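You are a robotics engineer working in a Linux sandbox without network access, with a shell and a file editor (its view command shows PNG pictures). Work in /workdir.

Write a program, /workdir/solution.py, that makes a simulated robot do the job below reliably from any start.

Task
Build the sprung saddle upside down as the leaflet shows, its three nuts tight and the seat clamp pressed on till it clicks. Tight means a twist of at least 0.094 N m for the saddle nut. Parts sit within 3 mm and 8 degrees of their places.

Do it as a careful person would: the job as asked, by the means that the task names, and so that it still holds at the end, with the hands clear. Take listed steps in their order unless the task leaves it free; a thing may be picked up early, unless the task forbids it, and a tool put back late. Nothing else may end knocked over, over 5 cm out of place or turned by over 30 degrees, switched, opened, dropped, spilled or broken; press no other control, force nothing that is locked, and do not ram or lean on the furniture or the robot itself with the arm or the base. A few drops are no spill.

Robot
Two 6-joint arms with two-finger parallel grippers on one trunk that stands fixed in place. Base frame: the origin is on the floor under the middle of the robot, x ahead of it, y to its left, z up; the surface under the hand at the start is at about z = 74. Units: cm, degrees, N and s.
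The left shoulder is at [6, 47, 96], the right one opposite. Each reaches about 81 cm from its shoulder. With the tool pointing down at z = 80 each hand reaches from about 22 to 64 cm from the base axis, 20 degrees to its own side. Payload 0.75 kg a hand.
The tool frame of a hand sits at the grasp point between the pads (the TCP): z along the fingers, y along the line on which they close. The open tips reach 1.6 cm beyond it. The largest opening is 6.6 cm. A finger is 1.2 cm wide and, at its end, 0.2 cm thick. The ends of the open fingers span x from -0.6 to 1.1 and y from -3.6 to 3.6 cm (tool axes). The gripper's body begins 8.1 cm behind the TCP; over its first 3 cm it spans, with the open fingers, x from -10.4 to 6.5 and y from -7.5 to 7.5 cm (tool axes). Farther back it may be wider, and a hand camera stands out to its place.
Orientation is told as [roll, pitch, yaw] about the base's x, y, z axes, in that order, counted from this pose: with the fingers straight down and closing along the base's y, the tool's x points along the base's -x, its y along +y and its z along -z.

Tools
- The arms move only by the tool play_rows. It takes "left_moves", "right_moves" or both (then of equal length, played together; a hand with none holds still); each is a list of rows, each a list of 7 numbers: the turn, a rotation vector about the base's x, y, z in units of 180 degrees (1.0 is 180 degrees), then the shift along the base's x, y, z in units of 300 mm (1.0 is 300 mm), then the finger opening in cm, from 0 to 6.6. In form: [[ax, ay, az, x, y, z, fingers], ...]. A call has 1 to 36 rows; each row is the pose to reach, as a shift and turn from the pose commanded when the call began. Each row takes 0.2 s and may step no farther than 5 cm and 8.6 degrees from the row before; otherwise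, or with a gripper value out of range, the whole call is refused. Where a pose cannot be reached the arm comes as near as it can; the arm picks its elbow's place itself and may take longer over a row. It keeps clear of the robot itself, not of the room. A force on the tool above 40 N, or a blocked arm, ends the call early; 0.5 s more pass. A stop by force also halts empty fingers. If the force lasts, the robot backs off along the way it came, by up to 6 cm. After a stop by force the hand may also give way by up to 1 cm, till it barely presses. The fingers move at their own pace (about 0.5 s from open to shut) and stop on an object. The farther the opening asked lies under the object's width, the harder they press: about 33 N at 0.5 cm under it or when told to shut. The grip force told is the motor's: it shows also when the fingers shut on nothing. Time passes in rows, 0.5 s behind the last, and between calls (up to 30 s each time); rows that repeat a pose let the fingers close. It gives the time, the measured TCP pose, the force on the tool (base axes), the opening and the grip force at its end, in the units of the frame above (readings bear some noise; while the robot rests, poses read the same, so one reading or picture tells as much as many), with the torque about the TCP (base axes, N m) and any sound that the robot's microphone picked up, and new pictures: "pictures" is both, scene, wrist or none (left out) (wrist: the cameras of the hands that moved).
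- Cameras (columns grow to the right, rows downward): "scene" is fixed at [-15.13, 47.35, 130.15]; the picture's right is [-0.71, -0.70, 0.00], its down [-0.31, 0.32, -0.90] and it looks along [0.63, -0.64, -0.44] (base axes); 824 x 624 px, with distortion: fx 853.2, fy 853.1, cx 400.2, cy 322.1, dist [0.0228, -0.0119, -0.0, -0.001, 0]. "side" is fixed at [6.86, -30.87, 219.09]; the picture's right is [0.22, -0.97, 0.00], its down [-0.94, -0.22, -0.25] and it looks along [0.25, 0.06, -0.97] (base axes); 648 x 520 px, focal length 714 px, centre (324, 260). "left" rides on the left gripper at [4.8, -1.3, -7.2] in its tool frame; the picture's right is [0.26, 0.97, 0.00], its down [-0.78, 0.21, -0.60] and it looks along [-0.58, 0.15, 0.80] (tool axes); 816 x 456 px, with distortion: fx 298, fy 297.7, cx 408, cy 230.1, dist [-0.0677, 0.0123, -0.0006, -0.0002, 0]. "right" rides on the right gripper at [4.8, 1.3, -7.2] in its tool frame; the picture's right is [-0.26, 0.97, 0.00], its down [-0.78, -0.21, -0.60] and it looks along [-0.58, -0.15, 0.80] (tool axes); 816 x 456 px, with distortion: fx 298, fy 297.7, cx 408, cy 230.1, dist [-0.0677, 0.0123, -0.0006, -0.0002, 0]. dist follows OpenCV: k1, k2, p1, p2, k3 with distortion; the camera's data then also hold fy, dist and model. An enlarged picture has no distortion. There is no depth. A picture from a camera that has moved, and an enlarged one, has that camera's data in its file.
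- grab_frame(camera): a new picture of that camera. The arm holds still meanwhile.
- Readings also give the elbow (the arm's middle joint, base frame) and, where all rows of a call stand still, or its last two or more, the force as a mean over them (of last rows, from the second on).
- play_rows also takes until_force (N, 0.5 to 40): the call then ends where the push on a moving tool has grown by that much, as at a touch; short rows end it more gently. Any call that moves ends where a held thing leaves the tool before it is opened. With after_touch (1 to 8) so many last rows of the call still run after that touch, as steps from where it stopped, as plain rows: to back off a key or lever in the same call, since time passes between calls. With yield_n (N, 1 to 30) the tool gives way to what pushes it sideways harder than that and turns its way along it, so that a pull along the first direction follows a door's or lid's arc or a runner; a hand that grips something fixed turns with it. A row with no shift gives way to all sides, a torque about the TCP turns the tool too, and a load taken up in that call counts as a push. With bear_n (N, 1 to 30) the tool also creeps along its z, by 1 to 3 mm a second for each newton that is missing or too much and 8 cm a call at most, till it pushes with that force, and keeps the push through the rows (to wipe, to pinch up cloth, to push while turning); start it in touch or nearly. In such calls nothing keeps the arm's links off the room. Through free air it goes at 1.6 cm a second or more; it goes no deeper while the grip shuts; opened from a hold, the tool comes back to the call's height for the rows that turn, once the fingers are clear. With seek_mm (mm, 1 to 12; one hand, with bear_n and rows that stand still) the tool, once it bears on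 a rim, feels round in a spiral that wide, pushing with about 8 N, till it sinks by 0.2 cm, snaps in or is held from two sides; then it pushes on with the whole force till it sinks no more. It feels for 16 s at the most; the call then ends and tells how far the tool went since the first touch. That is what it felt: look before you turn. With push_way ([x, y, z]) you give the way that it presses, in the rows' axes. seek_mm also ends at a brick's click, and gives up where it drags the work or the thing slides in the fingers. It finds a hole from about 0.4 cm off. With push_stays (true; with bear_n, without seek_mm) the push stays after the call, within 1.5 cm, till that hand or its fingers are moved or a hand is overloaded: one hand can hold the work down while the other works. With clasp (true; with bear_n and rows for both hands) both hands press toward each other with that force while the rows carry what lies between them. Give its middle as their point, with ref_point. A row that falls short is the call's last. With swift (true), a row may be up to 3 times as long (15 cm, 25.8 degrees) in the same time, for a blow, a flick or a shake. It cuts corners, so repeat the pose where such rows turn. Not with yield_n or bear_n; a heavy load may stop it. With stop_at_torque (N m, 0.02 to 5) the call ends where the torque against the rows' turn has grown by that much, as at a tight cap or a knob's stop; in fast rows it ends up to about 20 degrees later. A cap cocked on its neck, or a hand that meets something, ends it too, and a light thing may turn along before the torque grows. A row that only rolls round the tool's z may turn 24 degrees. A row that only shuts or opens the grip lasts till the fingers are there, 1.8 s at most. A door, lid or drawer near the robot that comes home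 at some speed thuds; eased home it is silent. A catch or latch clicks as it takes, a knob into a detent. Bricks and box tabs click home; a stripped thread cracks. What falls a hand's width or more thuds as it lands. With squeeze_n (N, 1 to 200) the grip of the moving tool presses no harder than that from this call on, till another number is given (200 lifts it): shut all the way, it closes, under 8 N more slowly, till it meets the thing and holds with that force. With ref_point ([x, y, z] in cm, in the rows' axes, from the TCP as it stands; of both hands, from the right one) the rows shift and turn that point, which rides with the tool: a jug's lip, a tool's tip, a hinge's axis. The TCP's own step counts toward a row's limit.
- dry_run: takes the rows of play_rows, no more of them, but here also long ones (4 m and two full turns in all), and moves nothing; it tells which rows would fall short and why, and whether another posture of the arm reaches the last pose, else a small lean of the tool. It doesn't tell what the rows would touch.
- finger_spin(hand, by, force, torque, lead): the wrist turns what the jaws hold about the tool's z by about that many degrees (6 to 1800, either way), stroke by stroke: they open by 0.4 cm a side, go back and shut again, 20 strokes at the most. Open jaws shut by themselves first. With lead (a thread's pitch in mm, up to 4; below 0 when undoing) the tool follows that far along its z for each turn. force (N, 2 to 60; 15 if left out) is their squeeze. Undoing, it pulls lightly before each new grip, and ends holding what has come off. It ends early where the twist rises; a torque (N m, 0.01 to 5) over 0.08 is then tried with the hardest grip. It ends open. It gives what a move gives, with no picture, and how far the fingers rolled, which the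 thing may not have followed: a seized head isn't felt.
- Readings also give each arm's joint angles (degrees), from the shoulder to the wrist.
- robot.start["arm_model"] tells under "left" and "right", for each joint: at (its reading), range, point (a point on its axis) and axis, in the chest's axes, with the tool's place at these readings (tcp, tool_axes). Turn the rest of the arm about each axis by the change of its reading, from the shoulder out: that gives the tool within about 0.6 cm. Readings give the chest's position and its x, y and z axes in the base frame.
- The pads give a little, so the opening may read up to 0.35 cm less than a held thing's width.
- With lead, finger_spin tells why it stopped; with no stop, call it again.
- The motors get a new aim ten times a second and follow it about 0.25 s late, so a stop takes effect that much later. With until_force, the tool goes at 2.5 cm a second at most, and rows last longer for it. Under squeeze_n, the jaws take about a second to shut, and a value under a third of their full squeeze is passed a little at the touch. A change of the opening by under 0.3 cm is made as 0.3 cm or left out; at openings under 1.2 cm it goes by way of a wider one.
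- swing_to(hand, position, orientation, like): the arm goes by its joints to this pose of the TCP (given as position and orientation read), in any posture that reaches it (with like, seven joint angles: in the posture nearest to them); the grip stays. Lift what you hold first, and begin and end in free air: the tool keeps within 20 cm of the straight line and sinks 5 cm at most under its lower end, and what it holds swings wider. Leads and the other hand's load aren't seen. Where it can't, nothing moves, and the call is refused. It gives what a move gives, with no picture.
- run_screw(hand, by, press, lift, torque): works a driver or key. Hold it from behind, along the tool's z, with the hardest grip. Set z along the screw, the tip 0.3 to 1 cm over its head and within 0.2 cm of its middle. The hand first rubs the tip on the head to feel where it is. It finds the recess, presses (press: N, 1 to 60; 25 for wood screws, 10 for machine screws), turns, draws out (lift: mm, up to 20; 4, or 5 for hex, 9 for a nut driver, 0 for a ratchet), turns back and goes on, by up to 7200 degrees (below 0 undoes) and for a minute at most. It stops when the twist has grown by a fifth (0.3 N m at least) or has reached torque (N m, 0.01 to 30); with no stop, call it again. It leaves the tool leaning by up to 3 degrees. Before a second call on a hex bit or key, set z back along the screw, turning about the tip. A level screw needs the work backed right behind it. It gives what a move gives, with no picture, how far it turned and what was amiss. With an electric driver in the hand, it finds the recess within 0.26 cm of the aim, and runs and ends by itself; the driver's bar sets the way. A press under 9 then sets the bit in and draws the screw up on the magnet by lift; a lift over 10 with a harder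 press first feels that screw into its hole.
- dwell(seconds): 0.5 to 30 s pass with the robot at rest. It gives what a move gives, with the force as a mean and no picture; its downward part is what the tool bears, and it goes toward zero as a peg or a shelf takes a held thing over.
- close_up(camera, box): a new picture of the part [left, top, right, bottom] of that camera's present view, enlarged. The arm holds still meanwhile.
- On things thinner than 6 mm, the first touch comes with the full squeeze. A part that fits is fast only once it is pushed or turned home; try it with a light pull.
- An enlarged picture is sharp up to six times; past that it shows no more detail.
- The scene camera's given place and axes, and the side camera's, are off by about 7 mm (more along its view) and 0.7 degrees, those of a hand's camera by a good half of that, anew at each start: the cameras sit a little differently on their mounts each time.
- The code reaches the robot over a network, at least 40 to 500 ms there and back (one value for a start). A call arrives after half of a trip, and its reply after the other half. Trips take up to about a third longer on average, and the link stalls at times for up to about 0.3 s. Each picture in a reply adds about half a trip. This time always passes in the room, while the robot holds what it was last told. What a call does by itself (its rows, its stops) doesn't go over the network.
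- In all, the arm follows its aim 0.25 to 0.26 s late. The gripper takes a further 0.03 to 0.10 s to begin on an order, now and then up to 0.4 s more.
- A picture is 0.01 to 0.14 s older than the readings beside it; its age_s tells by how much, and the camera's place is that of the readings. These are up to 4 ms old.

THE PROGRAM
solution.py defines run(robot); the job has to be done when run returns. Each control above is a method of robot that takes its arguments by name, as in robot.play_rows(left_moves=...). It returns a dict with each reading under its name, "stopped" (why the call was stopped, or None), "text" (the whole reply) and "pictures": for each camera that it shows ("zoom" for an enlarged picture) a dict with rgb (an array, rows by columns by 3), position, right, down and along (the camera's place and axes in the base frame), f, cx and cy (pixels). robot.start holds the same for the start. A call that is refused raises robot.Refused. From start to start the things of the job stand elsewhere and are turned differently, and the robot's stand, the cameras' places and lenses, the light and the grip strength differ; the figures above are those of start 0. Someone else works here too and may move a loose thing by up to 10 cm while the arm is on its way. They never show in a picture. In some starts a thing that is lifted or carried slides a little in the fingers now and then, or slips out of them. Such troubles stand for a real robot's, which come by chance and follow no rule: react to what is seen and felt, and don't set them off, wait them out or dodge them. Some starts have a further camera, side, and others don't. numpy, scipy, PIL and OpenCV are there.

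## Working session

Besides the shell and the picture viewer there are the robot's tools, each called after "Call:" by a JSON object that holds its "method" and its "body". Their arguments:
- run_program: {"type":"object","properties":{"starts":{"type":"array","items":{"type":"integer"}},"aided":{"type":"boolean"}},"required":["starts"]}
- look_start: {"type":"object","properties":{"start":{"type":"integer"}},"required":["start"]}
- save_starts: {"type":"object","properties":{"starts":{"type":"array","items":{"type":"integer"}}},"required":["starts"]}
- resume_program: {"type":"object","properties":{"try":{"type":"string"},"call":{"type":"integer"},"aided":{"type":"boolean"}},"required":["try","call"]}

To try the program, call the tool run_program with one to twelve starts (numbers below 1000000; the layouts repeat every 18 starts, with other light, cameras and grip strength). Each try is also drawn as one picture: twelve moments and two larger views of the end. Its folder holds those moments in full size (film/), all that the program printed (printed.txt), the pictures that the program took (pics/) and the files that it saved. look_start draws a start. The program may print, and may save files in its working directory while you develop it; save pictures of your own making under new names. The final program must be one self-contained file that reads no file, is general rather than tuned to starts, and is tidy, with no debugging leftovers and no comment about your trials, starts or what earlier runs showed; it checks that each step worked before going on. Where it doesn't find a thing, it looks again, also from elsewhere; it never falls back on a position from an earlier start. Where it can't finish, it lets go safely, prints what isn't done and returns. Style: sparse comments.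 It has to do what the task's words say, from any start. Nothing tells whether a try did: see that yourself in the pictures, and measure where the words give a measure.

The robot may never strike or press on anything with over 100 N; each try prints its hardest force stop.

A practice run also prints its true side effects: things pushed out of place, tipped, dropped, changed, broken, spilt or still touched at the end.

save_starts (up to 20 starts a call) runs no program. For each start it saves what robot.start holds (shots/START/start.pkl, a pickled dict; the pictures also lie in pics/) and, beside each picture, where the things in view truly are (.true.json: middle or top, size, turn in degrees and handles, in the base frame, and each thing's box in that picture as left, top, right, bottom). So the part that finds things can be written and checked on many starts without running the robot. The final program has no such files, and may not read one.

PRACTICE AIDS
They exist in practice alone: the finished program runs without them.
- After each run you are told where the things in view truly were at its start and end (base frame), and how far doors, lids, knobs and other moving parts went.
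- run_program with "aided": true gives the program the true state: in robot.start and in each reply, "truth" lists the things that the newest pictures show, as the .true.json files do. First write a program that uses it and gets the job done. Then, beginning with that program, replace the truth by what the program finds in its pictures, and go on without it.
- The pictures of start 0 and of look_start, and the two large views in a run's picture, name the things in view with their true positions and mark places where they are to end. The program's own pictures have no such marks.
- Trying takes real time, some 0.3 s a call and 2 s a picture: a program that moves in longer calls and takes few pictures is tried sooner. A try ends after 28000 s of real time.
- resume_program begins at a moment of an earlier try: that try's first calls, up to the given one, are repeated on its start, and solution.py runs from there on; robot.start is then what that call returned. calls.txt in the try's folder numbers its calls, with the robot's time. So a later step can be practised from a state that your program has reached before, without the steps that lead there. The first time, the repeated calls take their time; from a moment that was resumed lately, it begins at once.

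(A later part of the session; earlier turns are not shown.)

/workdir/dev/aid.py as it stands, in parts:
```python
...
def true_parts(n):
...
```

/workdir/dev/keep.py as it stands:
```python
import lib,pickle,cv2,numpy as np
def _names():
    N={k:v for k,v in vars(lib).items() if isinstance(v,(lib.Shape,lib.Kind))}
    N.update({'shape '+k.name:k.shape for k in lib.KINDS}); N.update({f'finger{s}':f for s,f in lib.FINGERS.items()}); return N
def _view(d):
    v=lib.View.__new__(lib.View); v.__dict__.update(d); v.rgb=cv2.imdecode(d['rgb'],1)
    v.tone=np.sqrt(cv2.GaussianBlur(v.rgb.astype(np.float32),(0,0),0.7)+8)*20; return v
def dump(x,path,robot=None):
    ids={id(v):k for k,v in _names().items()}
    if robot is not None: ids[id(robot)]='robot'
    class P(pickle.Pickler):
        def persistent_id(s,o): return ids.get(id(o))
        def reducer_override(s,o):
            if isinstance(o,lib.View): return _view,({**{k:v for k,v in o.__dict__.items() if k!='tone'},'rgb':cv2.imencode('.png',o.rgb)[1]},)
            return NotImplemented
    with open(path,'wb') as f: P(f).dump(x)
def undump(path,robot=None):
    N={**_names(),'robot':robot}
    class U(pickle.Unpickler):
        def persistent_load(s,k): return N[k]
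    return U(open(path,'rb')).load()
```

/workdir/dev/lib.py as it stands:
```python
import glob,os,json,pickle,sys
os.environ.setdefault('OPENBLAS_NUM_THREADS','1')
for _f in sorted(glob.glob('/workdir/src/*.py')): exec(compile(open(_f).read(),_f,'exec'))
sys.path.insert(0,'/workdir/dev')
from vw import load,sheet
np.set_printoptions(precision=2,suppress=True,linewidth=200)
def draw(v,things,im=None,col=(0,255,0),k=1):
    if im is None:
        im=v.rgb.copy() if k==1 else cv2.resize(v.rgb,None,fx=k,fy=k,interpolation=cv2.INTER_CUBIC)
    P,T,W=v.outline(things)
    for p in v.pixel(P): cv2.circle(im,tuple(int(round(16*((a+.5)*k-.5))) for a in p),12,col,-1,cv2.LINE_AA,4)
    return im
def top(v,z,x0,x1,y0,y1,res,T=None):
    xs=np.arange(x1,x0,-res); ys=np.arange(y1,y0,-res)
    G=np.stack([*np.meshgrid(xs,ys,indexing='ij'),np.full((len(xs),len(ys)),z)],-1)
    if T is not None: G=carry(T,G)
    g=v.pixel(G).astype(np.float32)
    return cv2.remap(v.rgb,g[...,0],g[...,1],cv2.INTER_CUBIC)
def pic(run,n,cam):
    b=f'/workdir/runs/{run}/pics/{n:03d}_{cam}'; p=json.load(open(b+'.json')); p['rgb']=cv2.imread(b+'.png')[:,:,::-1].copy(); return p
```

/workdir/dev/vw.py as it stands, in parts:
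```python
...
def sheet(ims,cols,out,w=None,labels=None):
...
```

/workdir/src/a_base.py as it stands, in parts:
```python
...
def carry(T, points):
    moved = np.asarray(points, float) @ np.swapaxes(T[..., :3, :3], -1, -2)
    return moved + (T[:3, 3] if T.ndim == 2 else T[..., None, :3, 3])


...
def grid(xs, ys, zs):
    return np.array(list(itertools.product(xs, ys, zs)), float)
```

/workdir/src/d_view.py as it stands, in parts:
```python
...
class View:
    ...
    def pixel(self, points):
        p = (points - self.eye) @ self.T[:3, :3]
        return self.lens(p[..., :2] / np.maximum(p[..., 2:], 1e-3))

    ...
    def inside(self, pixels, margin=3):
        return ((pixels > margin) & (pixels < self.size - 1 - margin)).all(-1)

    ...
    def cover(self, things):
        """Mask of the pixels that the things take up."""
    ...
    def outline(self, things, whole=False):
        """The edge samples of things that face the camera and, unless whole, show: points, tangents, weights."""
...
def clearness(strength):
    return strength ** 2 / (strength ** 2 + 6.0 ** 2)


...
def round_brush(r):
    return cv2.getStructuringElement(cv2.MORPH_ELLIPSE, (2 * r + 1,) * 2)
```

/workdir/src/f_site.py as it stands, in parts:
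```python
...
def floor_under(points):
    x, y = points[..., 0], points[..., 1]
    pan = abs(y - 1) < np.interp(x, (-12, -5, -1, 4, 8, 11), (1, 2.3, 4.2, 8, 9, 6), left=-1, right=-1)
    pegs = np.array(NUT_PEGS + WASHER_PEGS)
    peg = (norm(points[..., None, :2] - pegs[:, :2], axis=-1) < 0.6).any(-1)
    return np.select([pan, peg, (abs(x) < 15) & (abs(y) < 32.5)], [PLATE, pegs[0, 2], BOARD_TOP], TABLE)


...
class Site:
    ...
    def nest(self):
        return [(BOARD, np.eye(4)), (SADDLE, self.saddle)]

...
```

Call:
{"method": "run_program", "body": {"starts": [0,1,3,4,11,14], "aided": true}}

```text
start 0: the program ran to its end; ended at 115 s after 37 calls; force stops 0; side effects: none; picture: runs/019_start0/film.png
truly, at the start (base frame, cm): spring cushion middle [56.8, 17.6, 74.4], turned 20.0 degrees; coil spring middle [37.9, 12.9, 76.5], turned 81.0 degrees; saddle washer middle [41.0, 7.0, 75.8], turned -90.0 degrees; spring cushion middle [46.1, -0.2, 75.3], turned 178.0 degrees; coil spring middle [53.6, -2.2, 77.4], turned -112.0 degrees; saddle washer middle [41.0, 1.5, 75.8], turned -90.0 degrees; nose spacer middle [29.6, 1.1, 76.4], turned 64.0 degrees; rail frame middle [43.1, -55.3, 75.2], turned -15.0 degrees; saddle nut middle [34.0, 7.0, 76.0], turned -90.0 degrees; saddle nut middle [34.0, 1.5, 76.0], turned -90.0 degrees; saddle nut middle [34.0, -4.0, 76.0], turned -90.0 degrees; seat clamp middle [38.4, -37.5, 76.3], turned 100.0 degrees; saddle top middle [44.1, -21.0, 80.5], turned -90.0 degrees; saddle board middle [44.5, -22.0, 76.4], turned -90.0 degrees
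truly, at the end (base frame, cm): spring cushion middle [56.8, 17.6, 74.4], turned 20.0 degrees; coil spring middle [37.9, 12.9, 76.5], turned 81.0 degrees; saddle washer middle [41.0, 7.0, 75.8], turned -90.0 degrees; spring cushion middle [46.1, -0.2, 75.3], turned 178.0 degrees; coil spring middle [53.6, -2.2, 77.4], turned -112.0 degrees; saddle washer middle [41.0, 1.5, 75.8], turned -90.0 degrees; nose spacer middle [29.6, 1.1, 76.4], turned 64.0 degrees; rail frame middle [43.1, -55.3, 75.2], turned -15.0 degrees; saddle nut middle [34.0, 7.0, 76.0], turned -90.0 degrees; saddle nut middle [34.0, 1.5, 76.0], turned -90.0 degrees; saddle nut middle [34.0, -4.0, 76.0], turned -90.0 degrees; seat clamp middle [38.4, -37.5, 76.3], turned 100.0 degrees; saddle board middle [44.5, -22.0, 76.4], turned -90.0 degrees; saddle top middle [44.1, -21.0, 80.5], turned -90.0 degrees

start 1: the program ran to its end; ended at 110 s after 37 calls; force stops 0; side effects: none; picture: runs/019_start1/film.png
truly, at the start (base frame, cm): spring cushion middle [27.0, 22.2, 74.4], turned -61.0 degrees; coil spring middle [60.2, 12.3, 75.7], turned 89.0 degrees; saddle washer middle [36.0, 12.0, 75.8], turned -90.0 degrees; spring cushion middle [36.6, -0.3, 75.3], turned -68.0 degrees; coil spring middle [46.6, 0.6, 77.4], turned 21.0 degrees; saddle washer middle [36.0, 6.5, 75.8], turned -90.0 degrees; nose spacer middle [37.5, -28.9, 76.4], turned 139.0 degrees; rail frame middle [39.5, -46.4, 75.3], turned 128.0 degrees; saddle nut middle [29.0, 12.0, 76.0], turned -90.0 degrees; saddle nut middle [29.0, 6.5, 76.0], turned -90.0 degrees; saddle nut middle [29.0, 1.0, 76.0], turned -90.0 degrees; seat clamp middle [29.5, -29.5, 76.6], turned -90.0 degrees;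 saddle top middle [39.1, -16.0, 80.5], turned -90.0 degrees; saddle board middle [39.5, -17.0, 76.4], turned -90.0 degrees; saddle leaflet middle [68.8, -13.9, 87.3], turned -92.0 degrees
truly, at the end (base frame, cm): spring cushion middle [27.0, 22.2, 74.4], turned -61.0 degrees; coil spring middle [60.2, 12.3, 75.7], turned 89.0 degrees; saddle washer middle [36.0, 12.0, 75.8], turned -90.0 degrees; spring cushion middle [36.6, -0.3, 75.3], turned -68.0 degrees; coil spring middle [46.6, 0.6, 77.4], turned 21.0 degrees; saddle washer middle [36.0, 6.5, 75.8], turned -90.0 degrees; nose spacer middle [37.5, -28.9, 76.4], turned 139.0 degrees; rail frame middle [39.5, -46.4, 75.3], turned 128.0 degrees; saddle nut middle [29.0, 12.0, 76.0], turned -90.0 degrees; saddle nut middle [29.0, 6.5, 76.0], turned -90.0 degrees; saddle nut middle [29.0, 1.0, 76.0], turned -90.0 degrees; seat clamp middle [29.5, -29.5, 76.6], turned -90.0 degrees

start 3: the program ran to its end; ended at 100 s after 38 calls; force stops 0; side effects: none; picture: runs/019_start3/film.png
truly, at the start (base frame, cm): spring cushion middle [39.7, 32.3, 74.4], turned 131.0 degrees; coil spring middle [55.3, 33.3, 76.5], turned -68.0 degrees; saddle washer middle [41.0, 22.0, 75.8], turned -90.0 degrees; spring cushion middle [50.4, 11.5, 75.3], turned 103.0 degrees; coil spring middle [56.1, 8.9, 77.4], turned 86.0 degrees; saddle washer middle [41.0, 16.5, 75.8], turned -90.0 degrees; nose spacer middle [27.5, 19.1, 75.0], turned -90.0 degrees; rail frame middle [41.2, -35.9, 75.4], turned -118.0 degrees; saddle nut middle [34.0, 22.0, 76.0], turned -90.0 degrees; saddle nut middle [34.0, 16.5, 76.0], turned -90.0 degrees; saddle nut middle [34.0, 11.0, 76.0], turned -90.0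 degrees; seat clamp middle [32.1, -20.6, 76.3], turned 29.0 degrees; saddle top middle [44.1, -6.0, 80.5], turned -90.0 degrees; saddle board middle [44.5, -7.0, 76.4], turned -90.0 degrees; saddle leaflet middle [74.3, 0.4, 87.3], turned -98.0 degrees
truly, at the end (base frame, cm): spring cushion middle [39.7, 32.3, 74.4], turned 131.0 degrees; coil spring middle [55.3, 33.3, 76.5], turned -68.0 degrees; saddle washer middle [41.0, 22.0, 75.8], turned -90.0 degrees; spring cushion middle [50.4, 11.5, 75.3], turned 103.0 degrees; coil spring middle [56.1, 8.9, 77.4], turned 86.0 degrees; saddle washer middle [41.0, 16.5, 75.8], turned -90.0 degrees; nose spacer middle [27.5, 19.1, 75.0], turned -90.0 degrees; rail frame middle [41.2, -35.9, 75.4], turned -118.0 degrees; saddle nut middle [34.0, 22.0, 76.0], turned -90.0 degrees; saddle nut middle [34.0, 16.5, 76.0], turned -90.0 degrees; saddle nut middle [34.0, 11.0, 76.0], turned -90.0 degrees; seat clamp middle [32.1, -20.6, 76.3], turned 29.0 degrees

start 4: the program ran to its end; ended at 113 s after 37 calls; force stops 0; side effects: none; picture: runs/019_start4/film.png
truly, at the start (base frame, cm): spring cushion middle [52.5, 14.2, 75.3], turned 118.0 degrees; coil spring middle [32.0, 23.9, 76.5], turned -108.0 degrees; saddle washer middle [36.0, 12.0, 75.8], turned -90.0 degrees; spring cushion middle [40.4, -1.8, 75.3], turned -21.0 degrees; coil spring middle [50.7, 5.2, 77.4], turned 113.0 degrees; saddle washer middle [36.0, 6.5, 75.8], turned -90.0 degrees; nose spacer middle [22.6, 6.4, 75.0], turned 93.0 degrees; rail frame middle [39.4, -49.5, 75.3], turned -93.0 degrees; saddle nut middle [29.0, 12.0, 76.0], turned -90.0 degrees; saddle nut middle [29.0, 6.5, 76.0], turned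 -90.0 degrees; saddle nut middle [29.0, 1.0, 76.0], turned -90.0 degrees; seat clamp middle [29.8, -34.9, 76.3], turned -144.0 degrees; saddle top middle [39.1, -16.0, 80.5], turned -90.0 degrees; saddle board middle [39.5, -17.0, 76.4], turned -90.0 degrees; saddle leaflet middle [69.2, -11.3, 87.3], turned -95.0 degrees
truly, at the end (base frame, cm): spring cushion middle [52.5, 14.2, 75.3], turned 118.0 degrees; coil spring middle [32.0, 23.9, 76.5], turned -108.0 degrees; saddle washer middle [36.0, 12.0, 75.8], turned -90.0 degrees; spring cushion middle [40.4, -1.8, 75.3], turned -21.0 degrees; coil spring middle [50.7, 5.2, 77.4], turned 113.0 degrees; saddle washer middle [36.0, 6.5, 75.8], turned -90.0 degrees; nose spacer middle [22.6, 6.4, 75.0], turned 93.0 degrees; rail frame middle [39.4, -49.5, 75.3], turned -93.0 degrees; saddle nut middle [29.0, 12.0, 76.0], turned -90.0 degrees; saddle nut middle [29.0, 6.5, 76.0], turned -90.0 degrees; saddle nut middle [29.0, 1.0, 76.0], turned -90.0 degrees; seat clamp middle [29.8, -34.9, 76.3], turned -144.0 degrees

start 11: the program ran to its end; ended at 111 s after 37 calls; force stops 0; side effects: none; picture: runs/019_start11/film.png
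truly, at the start (base frame, cm): spring cushion middle [53.0, 16.5, 75.3], turned -90.0 degrees; coil spring middle [58.2, 22.9, 76.5], turned 77.0 degrees; saddle washer middle [46.0, 17.0, 75.8], turned -90.0 degrees; spring cushion middle [52.2, 3.9, 75.3], turned 2.0 degrees; coil spring middle [59.7, 10.2, 77.4], turned 31.0 degrees; saddle washer middle [46.0, 11.5, 75.8], turned -90.0 degrees; nose spacer middle [32.4, -16.8, 75.0], turned 90.0 degrees; rail frame middle [47.6, -44.1, 75.2], turned -7.0 degrees; saddle nut middle [39.0, 17.0, 76.0], turned -90.0 degrees; saddle nut middle [39.0, 11.5, 76.0], turned -90.0 degrees; saddle nut middle [39.0, 6.0, 76.0], turned -90.0 degrees; seat clamp middle [39.5, -24.5, 76.6], turned -90.0 degrees; saddle top middle [49.1, -11.0, 80.5], turned -90.0 degrees; saddle board middle [49.5, -12.0, 76.4], turned -90.0 degrees
truly, at the end (base frame, cm): spring cushion middle [53.0, 16.5, 75.3], turned -90.0 degrees; coil spring middle [58.2, 22.9, 76.5], turned 77.0 degrees; saddle washer middle [46.0, 17.0, 75.8], turned -90.0 degrees; spring cushion middle [52.2, 3.9, 75.3], turned 2.0 degrees; coil spring middle [59.7, 10.2, 77.4], turned 31.0 degrees; saddle washer middle [46.0, 11.5, 75.8], turned -90.0 degrees; nose spacer middle [32.4, -16.8, 75.0], turned 90.0 degrees; rail frame middle [47.6, -44.1, 75.2], turned -7.0 degrees; saddle nut middle [39.0, 17.0, 76.0], turned -90.0 degrees; saddle nut middle [39.0, 11.5, 76.0], turned -90.0 degrees; saddle nut middle [39.0, 6.0, 76.0], turned -90.0 degrees; seat clamp middle [39.5, -24.5, 76.6], turned -90.0 degrees

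start 14: the program ran to its end; ended at 108 s after 37 calls; force stops 0; side effects: none; picture: runs/019_start14/film.png
truly, at the start (base frame, cm): spring cushion middle [59.9, 19.2, 75.2], turned -94.0 degrees; coil spring middle [35.0, 27.7, 76.5], turned -85.0 degrees; saddle washer middle [41.0, 17.0, 75.8], turned -90.0 degrees; spring cushion middle [45.4, 10.8, 75.3], turned 2.0 degrees; coil spring middle [55.7, 8.7, 77.4], turned -90.0 degrees; saddle washer middle [41.0, 11.5, 75.8], turned -90.0 degrees; nose spacer middle [27.0, 1.7, 75.0], turned 89.0 degrees; rail frame middle [44.0, -42.6, 75.6], turned 74.0 degrees; saddle nut middle [34.0, 17.0, 76.0], turned -90.0 degrees; saddle nut middle [34.0, 11.5, 76.0], turned -90.0 degrees; saddle nut middle [34.0, 6.0, 76.0], turned -90.0 degrees; seat clamp middle [34.5, -24.5, 76.6], turned -90.0 degrees; saddle top middle [44.1, -11.0, 80.5], turned -90.0 degrees; saddle board middle [44.5, -12.0, 76.4], turned -90.0 degrees; saddle leaflet middle [71.5, -10.5, 87.3], turned -90.0 degrees
truly, at the end (base frame, cm): spring cushion middle [59.9, 19.2, 75.2], turned -94.0 degrees; coil spring middle [35.0, 27.7, 76.5], turned -85.0 degrees; saddle washer middle [41.0, 17.0, 75.8], turned -90.0 degrees; spring cushion middle [45.4, 10.8, 75.3], turned 2.0 degrees; coil spring middle [55.7, 8.7, 77.4], turned -90.0 degrees; saddle washer middle [41.0, 11.5, 75.8], turned -90.0 degrees; nose spacer middle [27.0, 1.7, 75.0], turned 89.0 degrees; rail frame middle [44.0, -42.6, 75.6], turned 74.0 degrees; saddle nut middle [34.0, 17.0, 76.0], turned -90.0 degrees; saddle nut middle [34.0, 11.5, 76.0], turned -90.0 degrees; saddle nut middle [34.0, 6.0, 76.0], turned -90.0 degrees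; seat clamp middle [34.5, -24.5, 76.6], turned -90.0 degrees
```

```bash
cd /workdir/runs; cat 019_start0/log.txt; for s in 1 3 4 11 14; do echo == $s; grep -v ' reg [lr]' 019_start$s/log.txt | cut -c1-150; done
```

```text
[9 11s]       reg right 0.69 1427 [-2.83  0.11 -3.6 ] [ 2.4 16.9  1.1] chi 1.2
[11 17s]       reg right 0.73 892 [-0.35  0.2   0.06] [-4.4 -2.2 -1.5] chi 2.8
[13 24s]       reg right 0.74 715 [-0.1   0.15 -0.3 ] [ 0.3  0.6 -0. ] chi 1.5
[15 29s]       reg right 0.77 376 [-0.09 -0.04 -0.01] [-0.5 -0.5  0.5] chi 0.9
[17 34s]       reg right 0.7 885 [-0.08  0.07 -0.04] [-0.2  0.2 -0.2] chi 1.2
[19 38s]       reg right 0.68 349 [ 0.04 -0.   -0.04] [0.  0.2 0.5] chi 0.7
[26 56s]       reg left 0.71 1353 [ 1.6  -2.95 -2.91] [ 1.8  0.7 -0.6] chi 0.9
[28 63s]       reg left 0.74 539 [-0.01 -0.12 -0.26] [ 4.1 -1.6  0.3] chi 0.5
[30 68s]       reg left 0.79 760 [-0.11  0.07 -0.07] [-1.6 -1.4  0.5] chi 3.3
[32 72s]       reg left 0.73 681 [-0.09  0.03  0.03] [ 0.2 -0.2  0.1] chi 0.5
[34 75s]       reg left 0.75 898 [ 0.01 -0.02 -0.  ] [-0.6 -0.3 -0.2] chi 1.0
[36 78s]       reg left 0.81 206 [-0.01  0.01  0.02] [-0.  -0.1 -0. ] chi 0.1
[36 78s]   find_parts cpu 142.2 missing ['nut'] leaflet (array([30.86,  8.42]), 8)
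[36 78s]      found rail frame [ -1.46 -33.34  75.22] yaw 75 tilt 6.8 err [-0.06 -0.04  0.02] yaw -15.0 tilt 7
[36 78s]      found spring [-6.63 34.98 76.56] yaw -0 tilt 1.3 err [-0.03  0.08  0.06] yaw 81.0 tilt 0
[36 78s]      found spring [ 9.1  19.82 77.44] yaw 0 tilt 0.4 err [-0.    0.02  0.04] yaw -112.0 tilt 0
[36 78s]      found seat clamp [12.63 -6.7  76.37] yaw -1 tilt 70.3 err [18.73  8.8   0.07] yaw 100.0 tilt 90
[36 78s]      found cushion [12.34 39.66 74.44] yaw 0 tilt 0.2 err [0.04 0.06 0.04] yaw 20.0 tilt 0
[36 78s]      found cushion [ 1.59 21.83 75.33] yaw -0 tilt 1.2 err [-0.01  0.03  0.03] yaw 178.0 tilt 0
[36 78s]      found spacer [-14.91  23.12  76.42] yaw -0 tilt 0.1 err [-0.01  0.02  0.02] yaw 64.0 tilt 0
[36 78s]      found washer [-3.51 23.53 75.85] yaw -0 tilt 1.8 err [-0.01  0.03  0.05] yaw -90.0 tilt 0
[36 78s]      found washer [-3.52 29.03 75.85] yaw 0 tilt 2.2 err [-0.02  0.03  0.05] yaw -90.0 tilt 0
[36 78s]      found nut [-10.51  29.04  76.08] yaw 1 tilt 1.4 err [-0.01  0.04  0.08] yaw -90.0 tilt 0
[36 78s]      found nut [-10.53  23.52  76.06] yaw 1 tilt 2.2 err [-0.03  0.02  0.06] yaw -90.0 tilt 0
[37 115s] END cpu 151
== 1
[36 73s]   find_parts cpu 145.5 missing ['spring'] leaflet (array([29.51,  3.14]), -2)
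[36 73s]      found rail frame [ -0.04 -29.45  75.31] yaw -142 tilt 12.4 err [-0.04 -0.05  0.01] yaw 128.0 tilt 12
[36 73s]      found spring [ 7.09 17.62 77.46] yaw 0 tilt 0.5 err [-0.01  0.02  0.06] yaw 21.0 tilt 0
[36 73s]      found seat clamp [-10.02 -12.5   76.65] yaw 180 tilt 0.4 err [-0.02 -0.    0.05] yaw -90.0 tilt 0
[36 73s]      found cushion [-12.56  39.24  74.41] yaw 0 tilt 1.2 err [-0.06  0.04  0.01] yaw -61.0 tilt 0
[36 73s]      found cushion [-2.9  16.73 75.33] yaw 0 tilt 2.1 err [-0.    0.03  0.03] yaw -68.0 tilt 0
[36 73s]      found spacer [ -2.   -11.96  76.37] yaw -0 tilt 2.5 err [ 0.   -0.06 -0.03] yaw 139.0 tilt 0
[36 73s]      found washer [-3.51 23.52 75.86] yaw 0 tilt 2.0 err [-0.01  0.02  0.06] yaw -90.0 tilt 0
[36 73s]      found washer [-3.51 29.02 75.85] yaw -0 tilt 2.3 err [-0.01  0.02  0.05] yaw -90.0 tilt 0
[36 73s]      found nut [-10.54  23.56  76.07] yaw -1 tilt 3.7 err [-0.04  0.06  0.07] yaw -90.0 tilt 0
[36 73s]      found nut [-10.57  18.01  76.01] yaw -0 tilt 5.7 err [-0.07  0.01  0.01] yaw -90.0 tilt 0
[36 73s]      found nut [-10.51  29.04  76.11] yaw -2 tilt 1.5 err [-0.01  0.04  0.11] yaw -90.0 tilt 0
[37 110s] END cpu 155
== 3
[37 64s]   find_parts cpu 155.8 missing [] leaflet (array([30.04,  7.42]), -8)
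[37 64s]      found rail frame [ -3.28 -28.91  75.43] yaw -28 tilt 12.6 err [ 0.02 -0.01  0.03] yaw -118.0 tilt 13
[37 64s]      found spring [11.6  15.93 77.53] yaw 0 tilt 0.6 err [0.   0.03 0.13] yaw 86.0 tilt 0
[37 64s]      found spring [10.88 40.44 76.52] yaw 0 tilt 3.5 err [0.08 0.14 0.02] yaw -68.0 tilt 0
[37 64s]      found seat clamp [-12.44 -13.62  76.41] yaw -62 tilt 88.8 err [-0.04 -0.02  0.11] yaw 29.0 tilt 90
[37 64s]      found cushion [-4.84 39.36 74.46] yaw -0 tilt 1.7 err [-0.04  0.06  0.06] yaw 131.0 tilt 0
[37 64s]      found cushion [ 5.89 18.52 75.32] yaw 0 tilt 1.2 err [-0.01  0.02  0.02] yaw 103.0 tilt 0
[37 64s]      found spacer [-16.96  26.08  75.08] yaw 180 tilt 89.6 err [ 0.04 -0.02  0.08] yaw -90.0 tilt 90
[37 64s]      found washer [-3.52 23.52 75.82] yaw -0 tilt 3.6 err [-0.02  0.02  0.02] yaw -90.0 tilt 0
[37 64s]      found washer [-3.51 29.03 75.82] yaw 0 tilt 1.3 err [-0.01  0.03  0.02] yaw -90.0 tilt 0
[37 64s]      found nut [-10.55  23.57  76.03] yaw -1 tilt 5.2 err [-0.05  0.07  0.03] yaw -90.0 tilt 0
[37 64s]      found nut [-10.53  29.04  76.04] yaw 0 tilt 2.2 err [-0.03  0.04  0.04] yaw -90.0 tilt 0
[37 64s]      found nut [-10.53  18.05  76.05] yaw -3 tilt 4.9 err [-0.03  0.05  0.05] yaw -90.0 tilt 0
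[38 100s] END cpu 164
== 4
[36 78s]   find_parts cpu 145.0 missing [] leaflet (array([29.96,  5.68]), -5)
[36 78s]      found rail frame [ -0.14 -32.59  75.4 ] yaw -3 tilt 12.7 true ?
[36 78s]      found spring [-7.54 40.93 76.56] yaw -0 tilt 0.9 true ?
[36 78s]      found spring [11.23 22.23 77.43] yaw -0 tilt 0.5 true ?
[36 78s]      found seat clamp [ -9.64 -18.03  76.46] yaw 127 tilt 85.7 true ?
[36 78s]      found cushion [13.04 31.25 75.33] yaw -0 tilt 0.3 true ?
[36 78s]      found cushion [ 0.91 15.24 75.3 ] yaw 0 tilt 0.8 true ?
[36 78s]      found spacer [-16.86  23.42  75.1 ] yaw 3 tilt 89.8 true ?
[36 78s]      found washer [-3.48 29.03 75.86] yaw -0 tilt 1.3 true ?
[36 78s]      found washer [-3.49 23.54 75.85] yaw -0 tilt 1.1 true ?
[36 78s]      found nut [-10.52  18.05  76.08] yaw -1 tilt 5.6 true ?
[36 78s]      found nut [-10.5   23.54  76.12] yaw -1 tilt 2.5 true ?
[36 78s]      found nut [-10.52  29.01  76.07] yaw 0 tilt 3.6 true ?
[37 113s] END cpu 154
== 11
[36 75s]   find_parts cpu 149.9 missing [] leaflet (array([30.12, -0.74]), 7)
[36 75s]      found rail frame [ -1.91 -32.04  75.24] yaw 83 tilt 7.2 err [-0.01  0.06  0.04] yaw -7.0 tilt 7
[36 75s]      found spring [ 8.79 34.9  76.51] yaw -0 tilt 2.0 err [0.09 0.   0.01] yaw 77.0 tilt 0
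[36 75s]      found spring [10.23 22.22 77.38] yaw -0 tilt 0.6 err [ 0.03  0.02 -0.02] yaw 31.0 tilt 0
[36 75s]      found seat clamp [-10.01 -12.49  76.68] yaw -179 tilt 0.3 err [-0.01  0.01  0.08] yaw -90.0 tilt 0
[36 75s]      found cushion [ 3.49 28.51 75.27] yaw 0 tilt 1.1 err [-0.01  0.01 -0.03] yaw -90.0 tilt 0
[36 75s]      found cushion [ 2.7  15.91 75.26] yaw -0 tilt 1.5 err [-0.    0.01 -0.04] yaw 2.0 tilt 0
[36 75s]      found spacer [-17.11  -4.8   75.05] yaw -180 tilt 87.1 err [-0.01 -0.    0.05] yaw 90.0 tilt 90
[36 75s]      found washer [-3.52 29.02 75.8 ] yaw -0 tilt 0.3 err [-0.02  0.02  0.  ] yaw -90.0 tilt 0
[36 75s]      found washer [-3.51 23.51 75.79] yaw -0 tilt 0.8 err [-0.01  0.01 -0.01] yaw -90.0 tilt 0
[36 75s]      found nut [-10.54  29.02  75.96] yaw -0 tilt 5.5 err [-0.04  0.02 -0.04] yaw -90.0 tilt 0
[36 75s]      found nut [-10.56  23.52  75.96] yaw -0 tilt 6.9 err [-0.06  0.02 -0.04] yaw -90.0 tilt 0
[36 75s]      found nut [-10.51  18.05  75.98] yaw -2 tilt 3.5 err [-0.01  0.05 -0.02] yaw -90.0 tilt 0
[37 111s] END cpu 159
== 14
[36 73s]   find_parts cpu 148.3 missing ['cushion'] leaflet (array([27.19,  1.41]), 0)
[36 73s]      found rail frame [ -0.54 -30.63  75.67] yaw 164 tilt 11.1 true ?
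[36 73s]      found spring [-9.53 39.72 76.56] yaw -0 tilt 0.6 true ?
[36 73s]      found spring [11.22 20.72 77.42] yaw -0 tilt 0.5 true ?
[36 73s]      found seat clamp [ -9.99 -12.51  76.66] yaw -180 tilt 0.8 true ?
[36 73s]      found cushion [ 0.89 22.83 75.3 ] yaw 0 tilt 0.7 true ?
[36 73s]      found spacer [-17.52  13.67  75.09] yaw 179 tilt 87.7 true ?
[36 73s]      found washer [-3.51 23.54 75.85] yaw -0 tilt 3.5 true ?
[36 73s]      found washer [-3.5  29.02 75.87] yaw 0 tilt 1.8 true ?
[36 73s]      found nut [-10.51  23.55  76.1 ] yaw -1 tilt 4.7 true ?
[36 73s]      found nut [-10.52  18.05  76.08] yaw -1 tilt 5.4 true ?
[36 73s]      found nut [-10.52  29.01  76.07] yaw -1 tilt 3.3 true ?
[37 108s] END cpu 158
```

```bash
cd /workdir; cat > dev/v1.py <<'EOF'
from aid import *
from keep import *
views,low,high,site=undump(sorted(glob.glob(f'/workdir/runs/{sys.argv[1]}/views_*.pkl'))[0])
sheet([v.rgb for v in views],3,'/tmp/a.png',w=540)
for v in views: print(v.eye,v.T[:3,2])
EOF
python dev/v1.py 019_start0
```

```text
[ -3.77  -8.96 103.26] [ 0.09 -0.12 -0.99]
[  4.93  17.88 102.99] [-0.01  0.15 -0.99]
[  4.94 -26.95 103.1 ] [ 0.15  0.01 -0.99]
[  4.83   8.92 103.26] [-0.08  0.12 -0.99]
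[-13.07  26.87 102.98] [-0.09  0.12 -0.99]
[  4.67  45.11 103.09] [-0.01 -0.15 -0.99]
[-13.05   9.15 103.11] [-0.13 -0.07 -0.99]
[ -3.88  44.97 103.08] [-0.01 -0.16 -0.99]
[  5.05  26.98 103.06] [-0.02 -0.15 -0.99]
[ 13.96  36.04 103.15] [-0.01 -0.15 -0.99]
```

View /tmp/a.png

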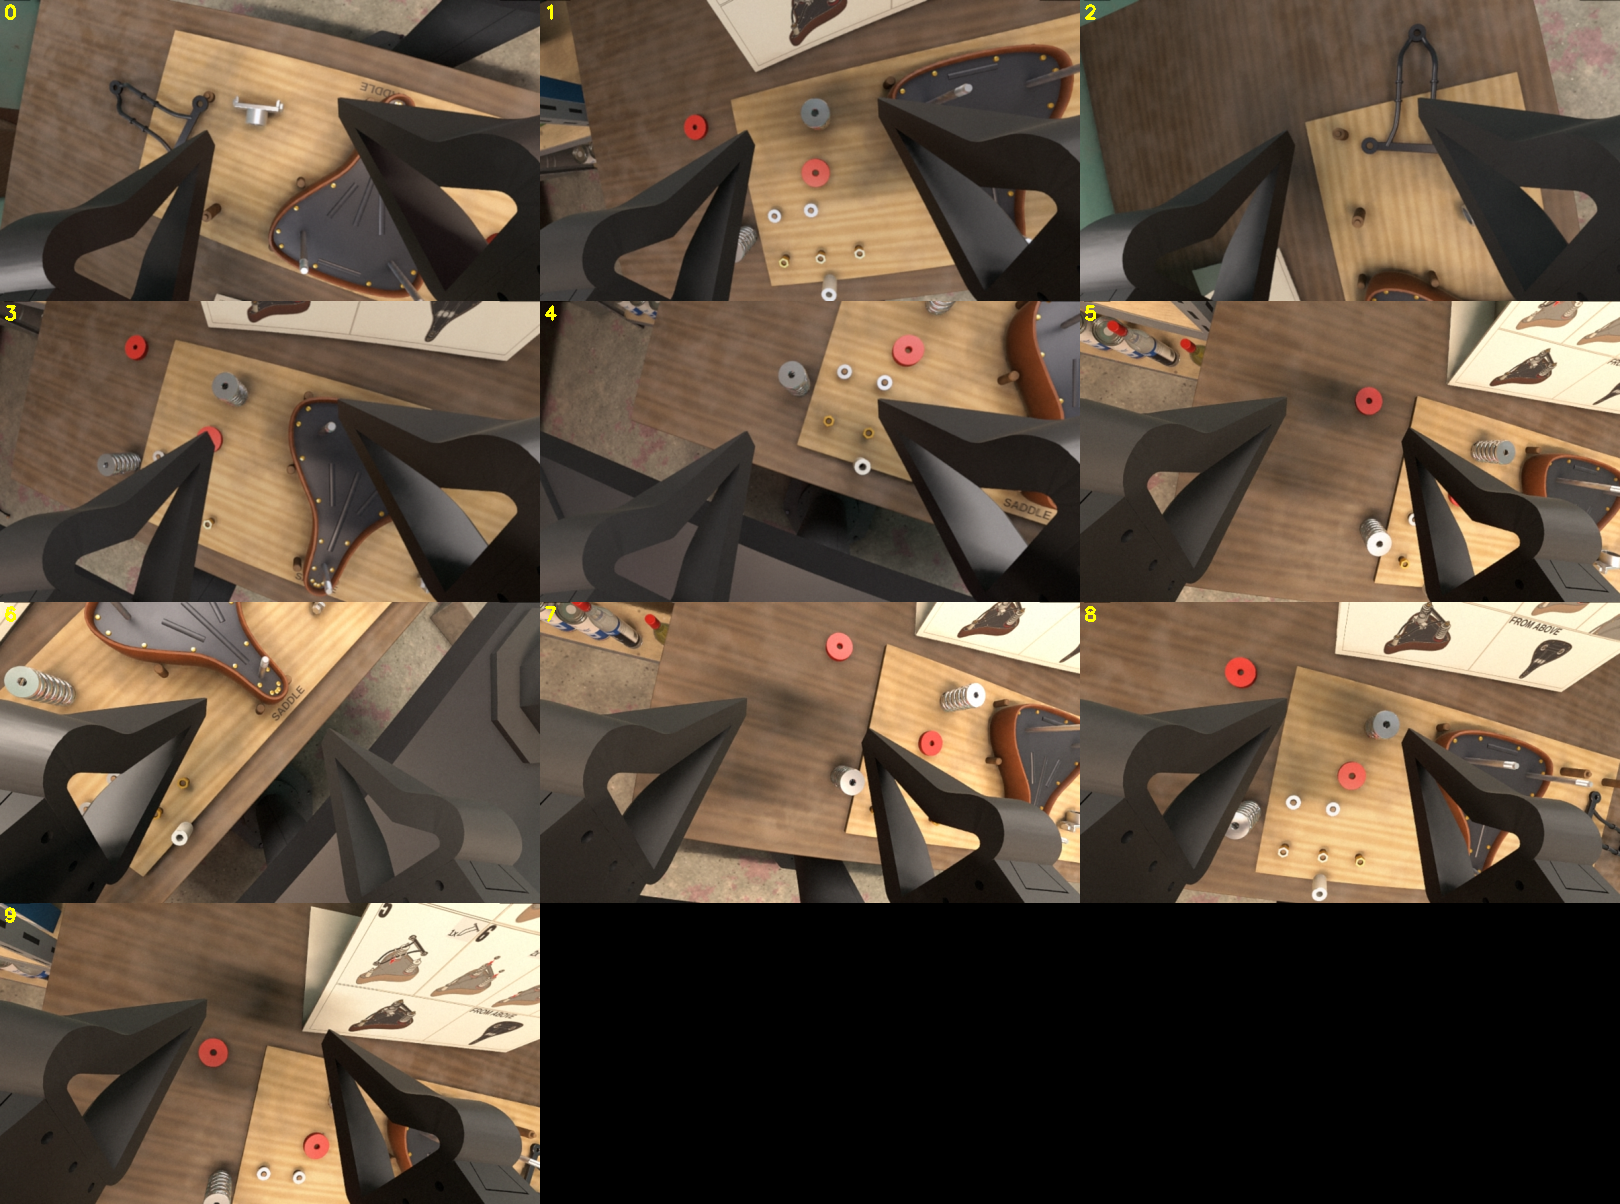

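```bash
cd /workdir; cat > dev/v2.py <<'EOF'
from aid import *
from keep import *
ims=[]
for run in sys.argv[1:]:
    views,low,high,site=undump(sorted(glob.glob(f'/workdir/runs/{run}/views_*.pkl'))[0])
    xs,ys=np.arange(low[0],high[0],.4),np.arange(low[1],high[1],.4)
    spots=grid(xs,ys,[0]); spots[:,2]=floor_under(spots)+.6
    S=0;W=0
    for v in views:
        v.screens=v.fingers+[(LEAFLET,site.leaflet)]+site.nest[1:]
        gx, gy = (cv2.Sobel(v.tone, cv2.CV_32F, *order, scale=1 / 8) for order in ((1, 0), (0, 1)))
        cov=cv2.dilate(v.cover(v.screens).astype(np.uint8),round_brush(3))
        P,_,_=v.outline(site.nest[:1],True)
        for p in v.pixel(P[P[:,2]<75]).astype(int): cv2.circle(cov,tuple(p),4,1,-1)
        free=(cov==0).astype(np.float32)
        clear=clearness(np.sqrt((gx*gx+gy*gy).sum(2))/2)**2*free
        a,b=(cv2.GaussianBlur(m,(0,0),5) for m in (clear,free))
        at=v.pixel(spots); w=v.inside(at)*(25/norm(spots-v.eye,axis=1))**4
        at=at.clip(0,v.size-1).astype(int)
        S=S+w*a[at[:,1],at[:,0]]; W=W+w*b[at[:,1],at[:,0]]
    B=(S/(W+.05)).reshape(len(xs),len(ys))
    im=cv2.applyColorMap((np.sqrt(B.clip(0,.25)/.25)*255).astype(np.uint8),cv2.COLORMAP_TURBO)[:,:,::-1]
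    im=cv2.resize(im,None,fx=3,fy=3)
    for k,Ts in true_parts(int(run.split('start')[1]))[0]:
        p=carry(Ts[0],k.middle); c=((p[:2]-low)/.4); cv2.circle(im,(int(c[1]*3+1),int(c[0]*3+1)),3,(255,255,255),-1)
        print(k.name[:3],round(B[int(c[0]+.5),int(c[1]+.5)],3),end=' ')
    print(np.percentile(B,[50,70,80,90])*10)
    ims.append(im[::-1,::-1].copy())
sheet(ims,2,'/tmp/a.png')
EOF
python dev/v2.py 019_start{0,1,3,4,11,14}
```

```text
cus 0.365 spr 0.383 was 0.453 cus 0.325 spr 0.229 was 0.457 spa 0.278 rai 0.005 nut 0.432 nut 0.436 nut 0.48 sea 0.27 [0.06 0.14 0.31 1.06]
cus 0.409 spr 0.598 was 0.484 cus 0.361 spr 0.421 was 0.475 spa 0.48 rai 0.061 nut 0.511 nut 0.521 nut 0.5 sea 0.203 [0.05 0.13 0.34 1.24]
cus 0.347 spr 0.474 was 0.422 cus 0.34 spr 0.327 was 0.45 spa 0.247 rai 0.057 nut 0.537 nut 0.511 nut 0.497 sea 0.324 [0.06 0.14 0.35 1.09]
cus 0.373 spr 0.474 was 0.496 cus 0.361 spr 0.297 was 0.476 spa 0.288 rai 0.041 nut 0.558 nut 0.512 nut 0.516 sea 0.254 [0.06 0.14 0.35 1.23]
cus 0.365 spr 0.337 was 0.41 cus 0.366 spr 0.362 was 0.416 spa 0.211 rai 0.024 nut 0.437 nut 0.417 nut 0.421 sea 0.196 [0.05 0.12 0.27 0.94]
cus 0.279 spr 0.319 was 0.465 cus 0.338 spr 0.338 was 0.495 spa 0.241 rai 0.011 nut 0.523 nut 0.514 nut 0.522 sea 0.28 [0.06 0.15 0.35 1.13]
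```

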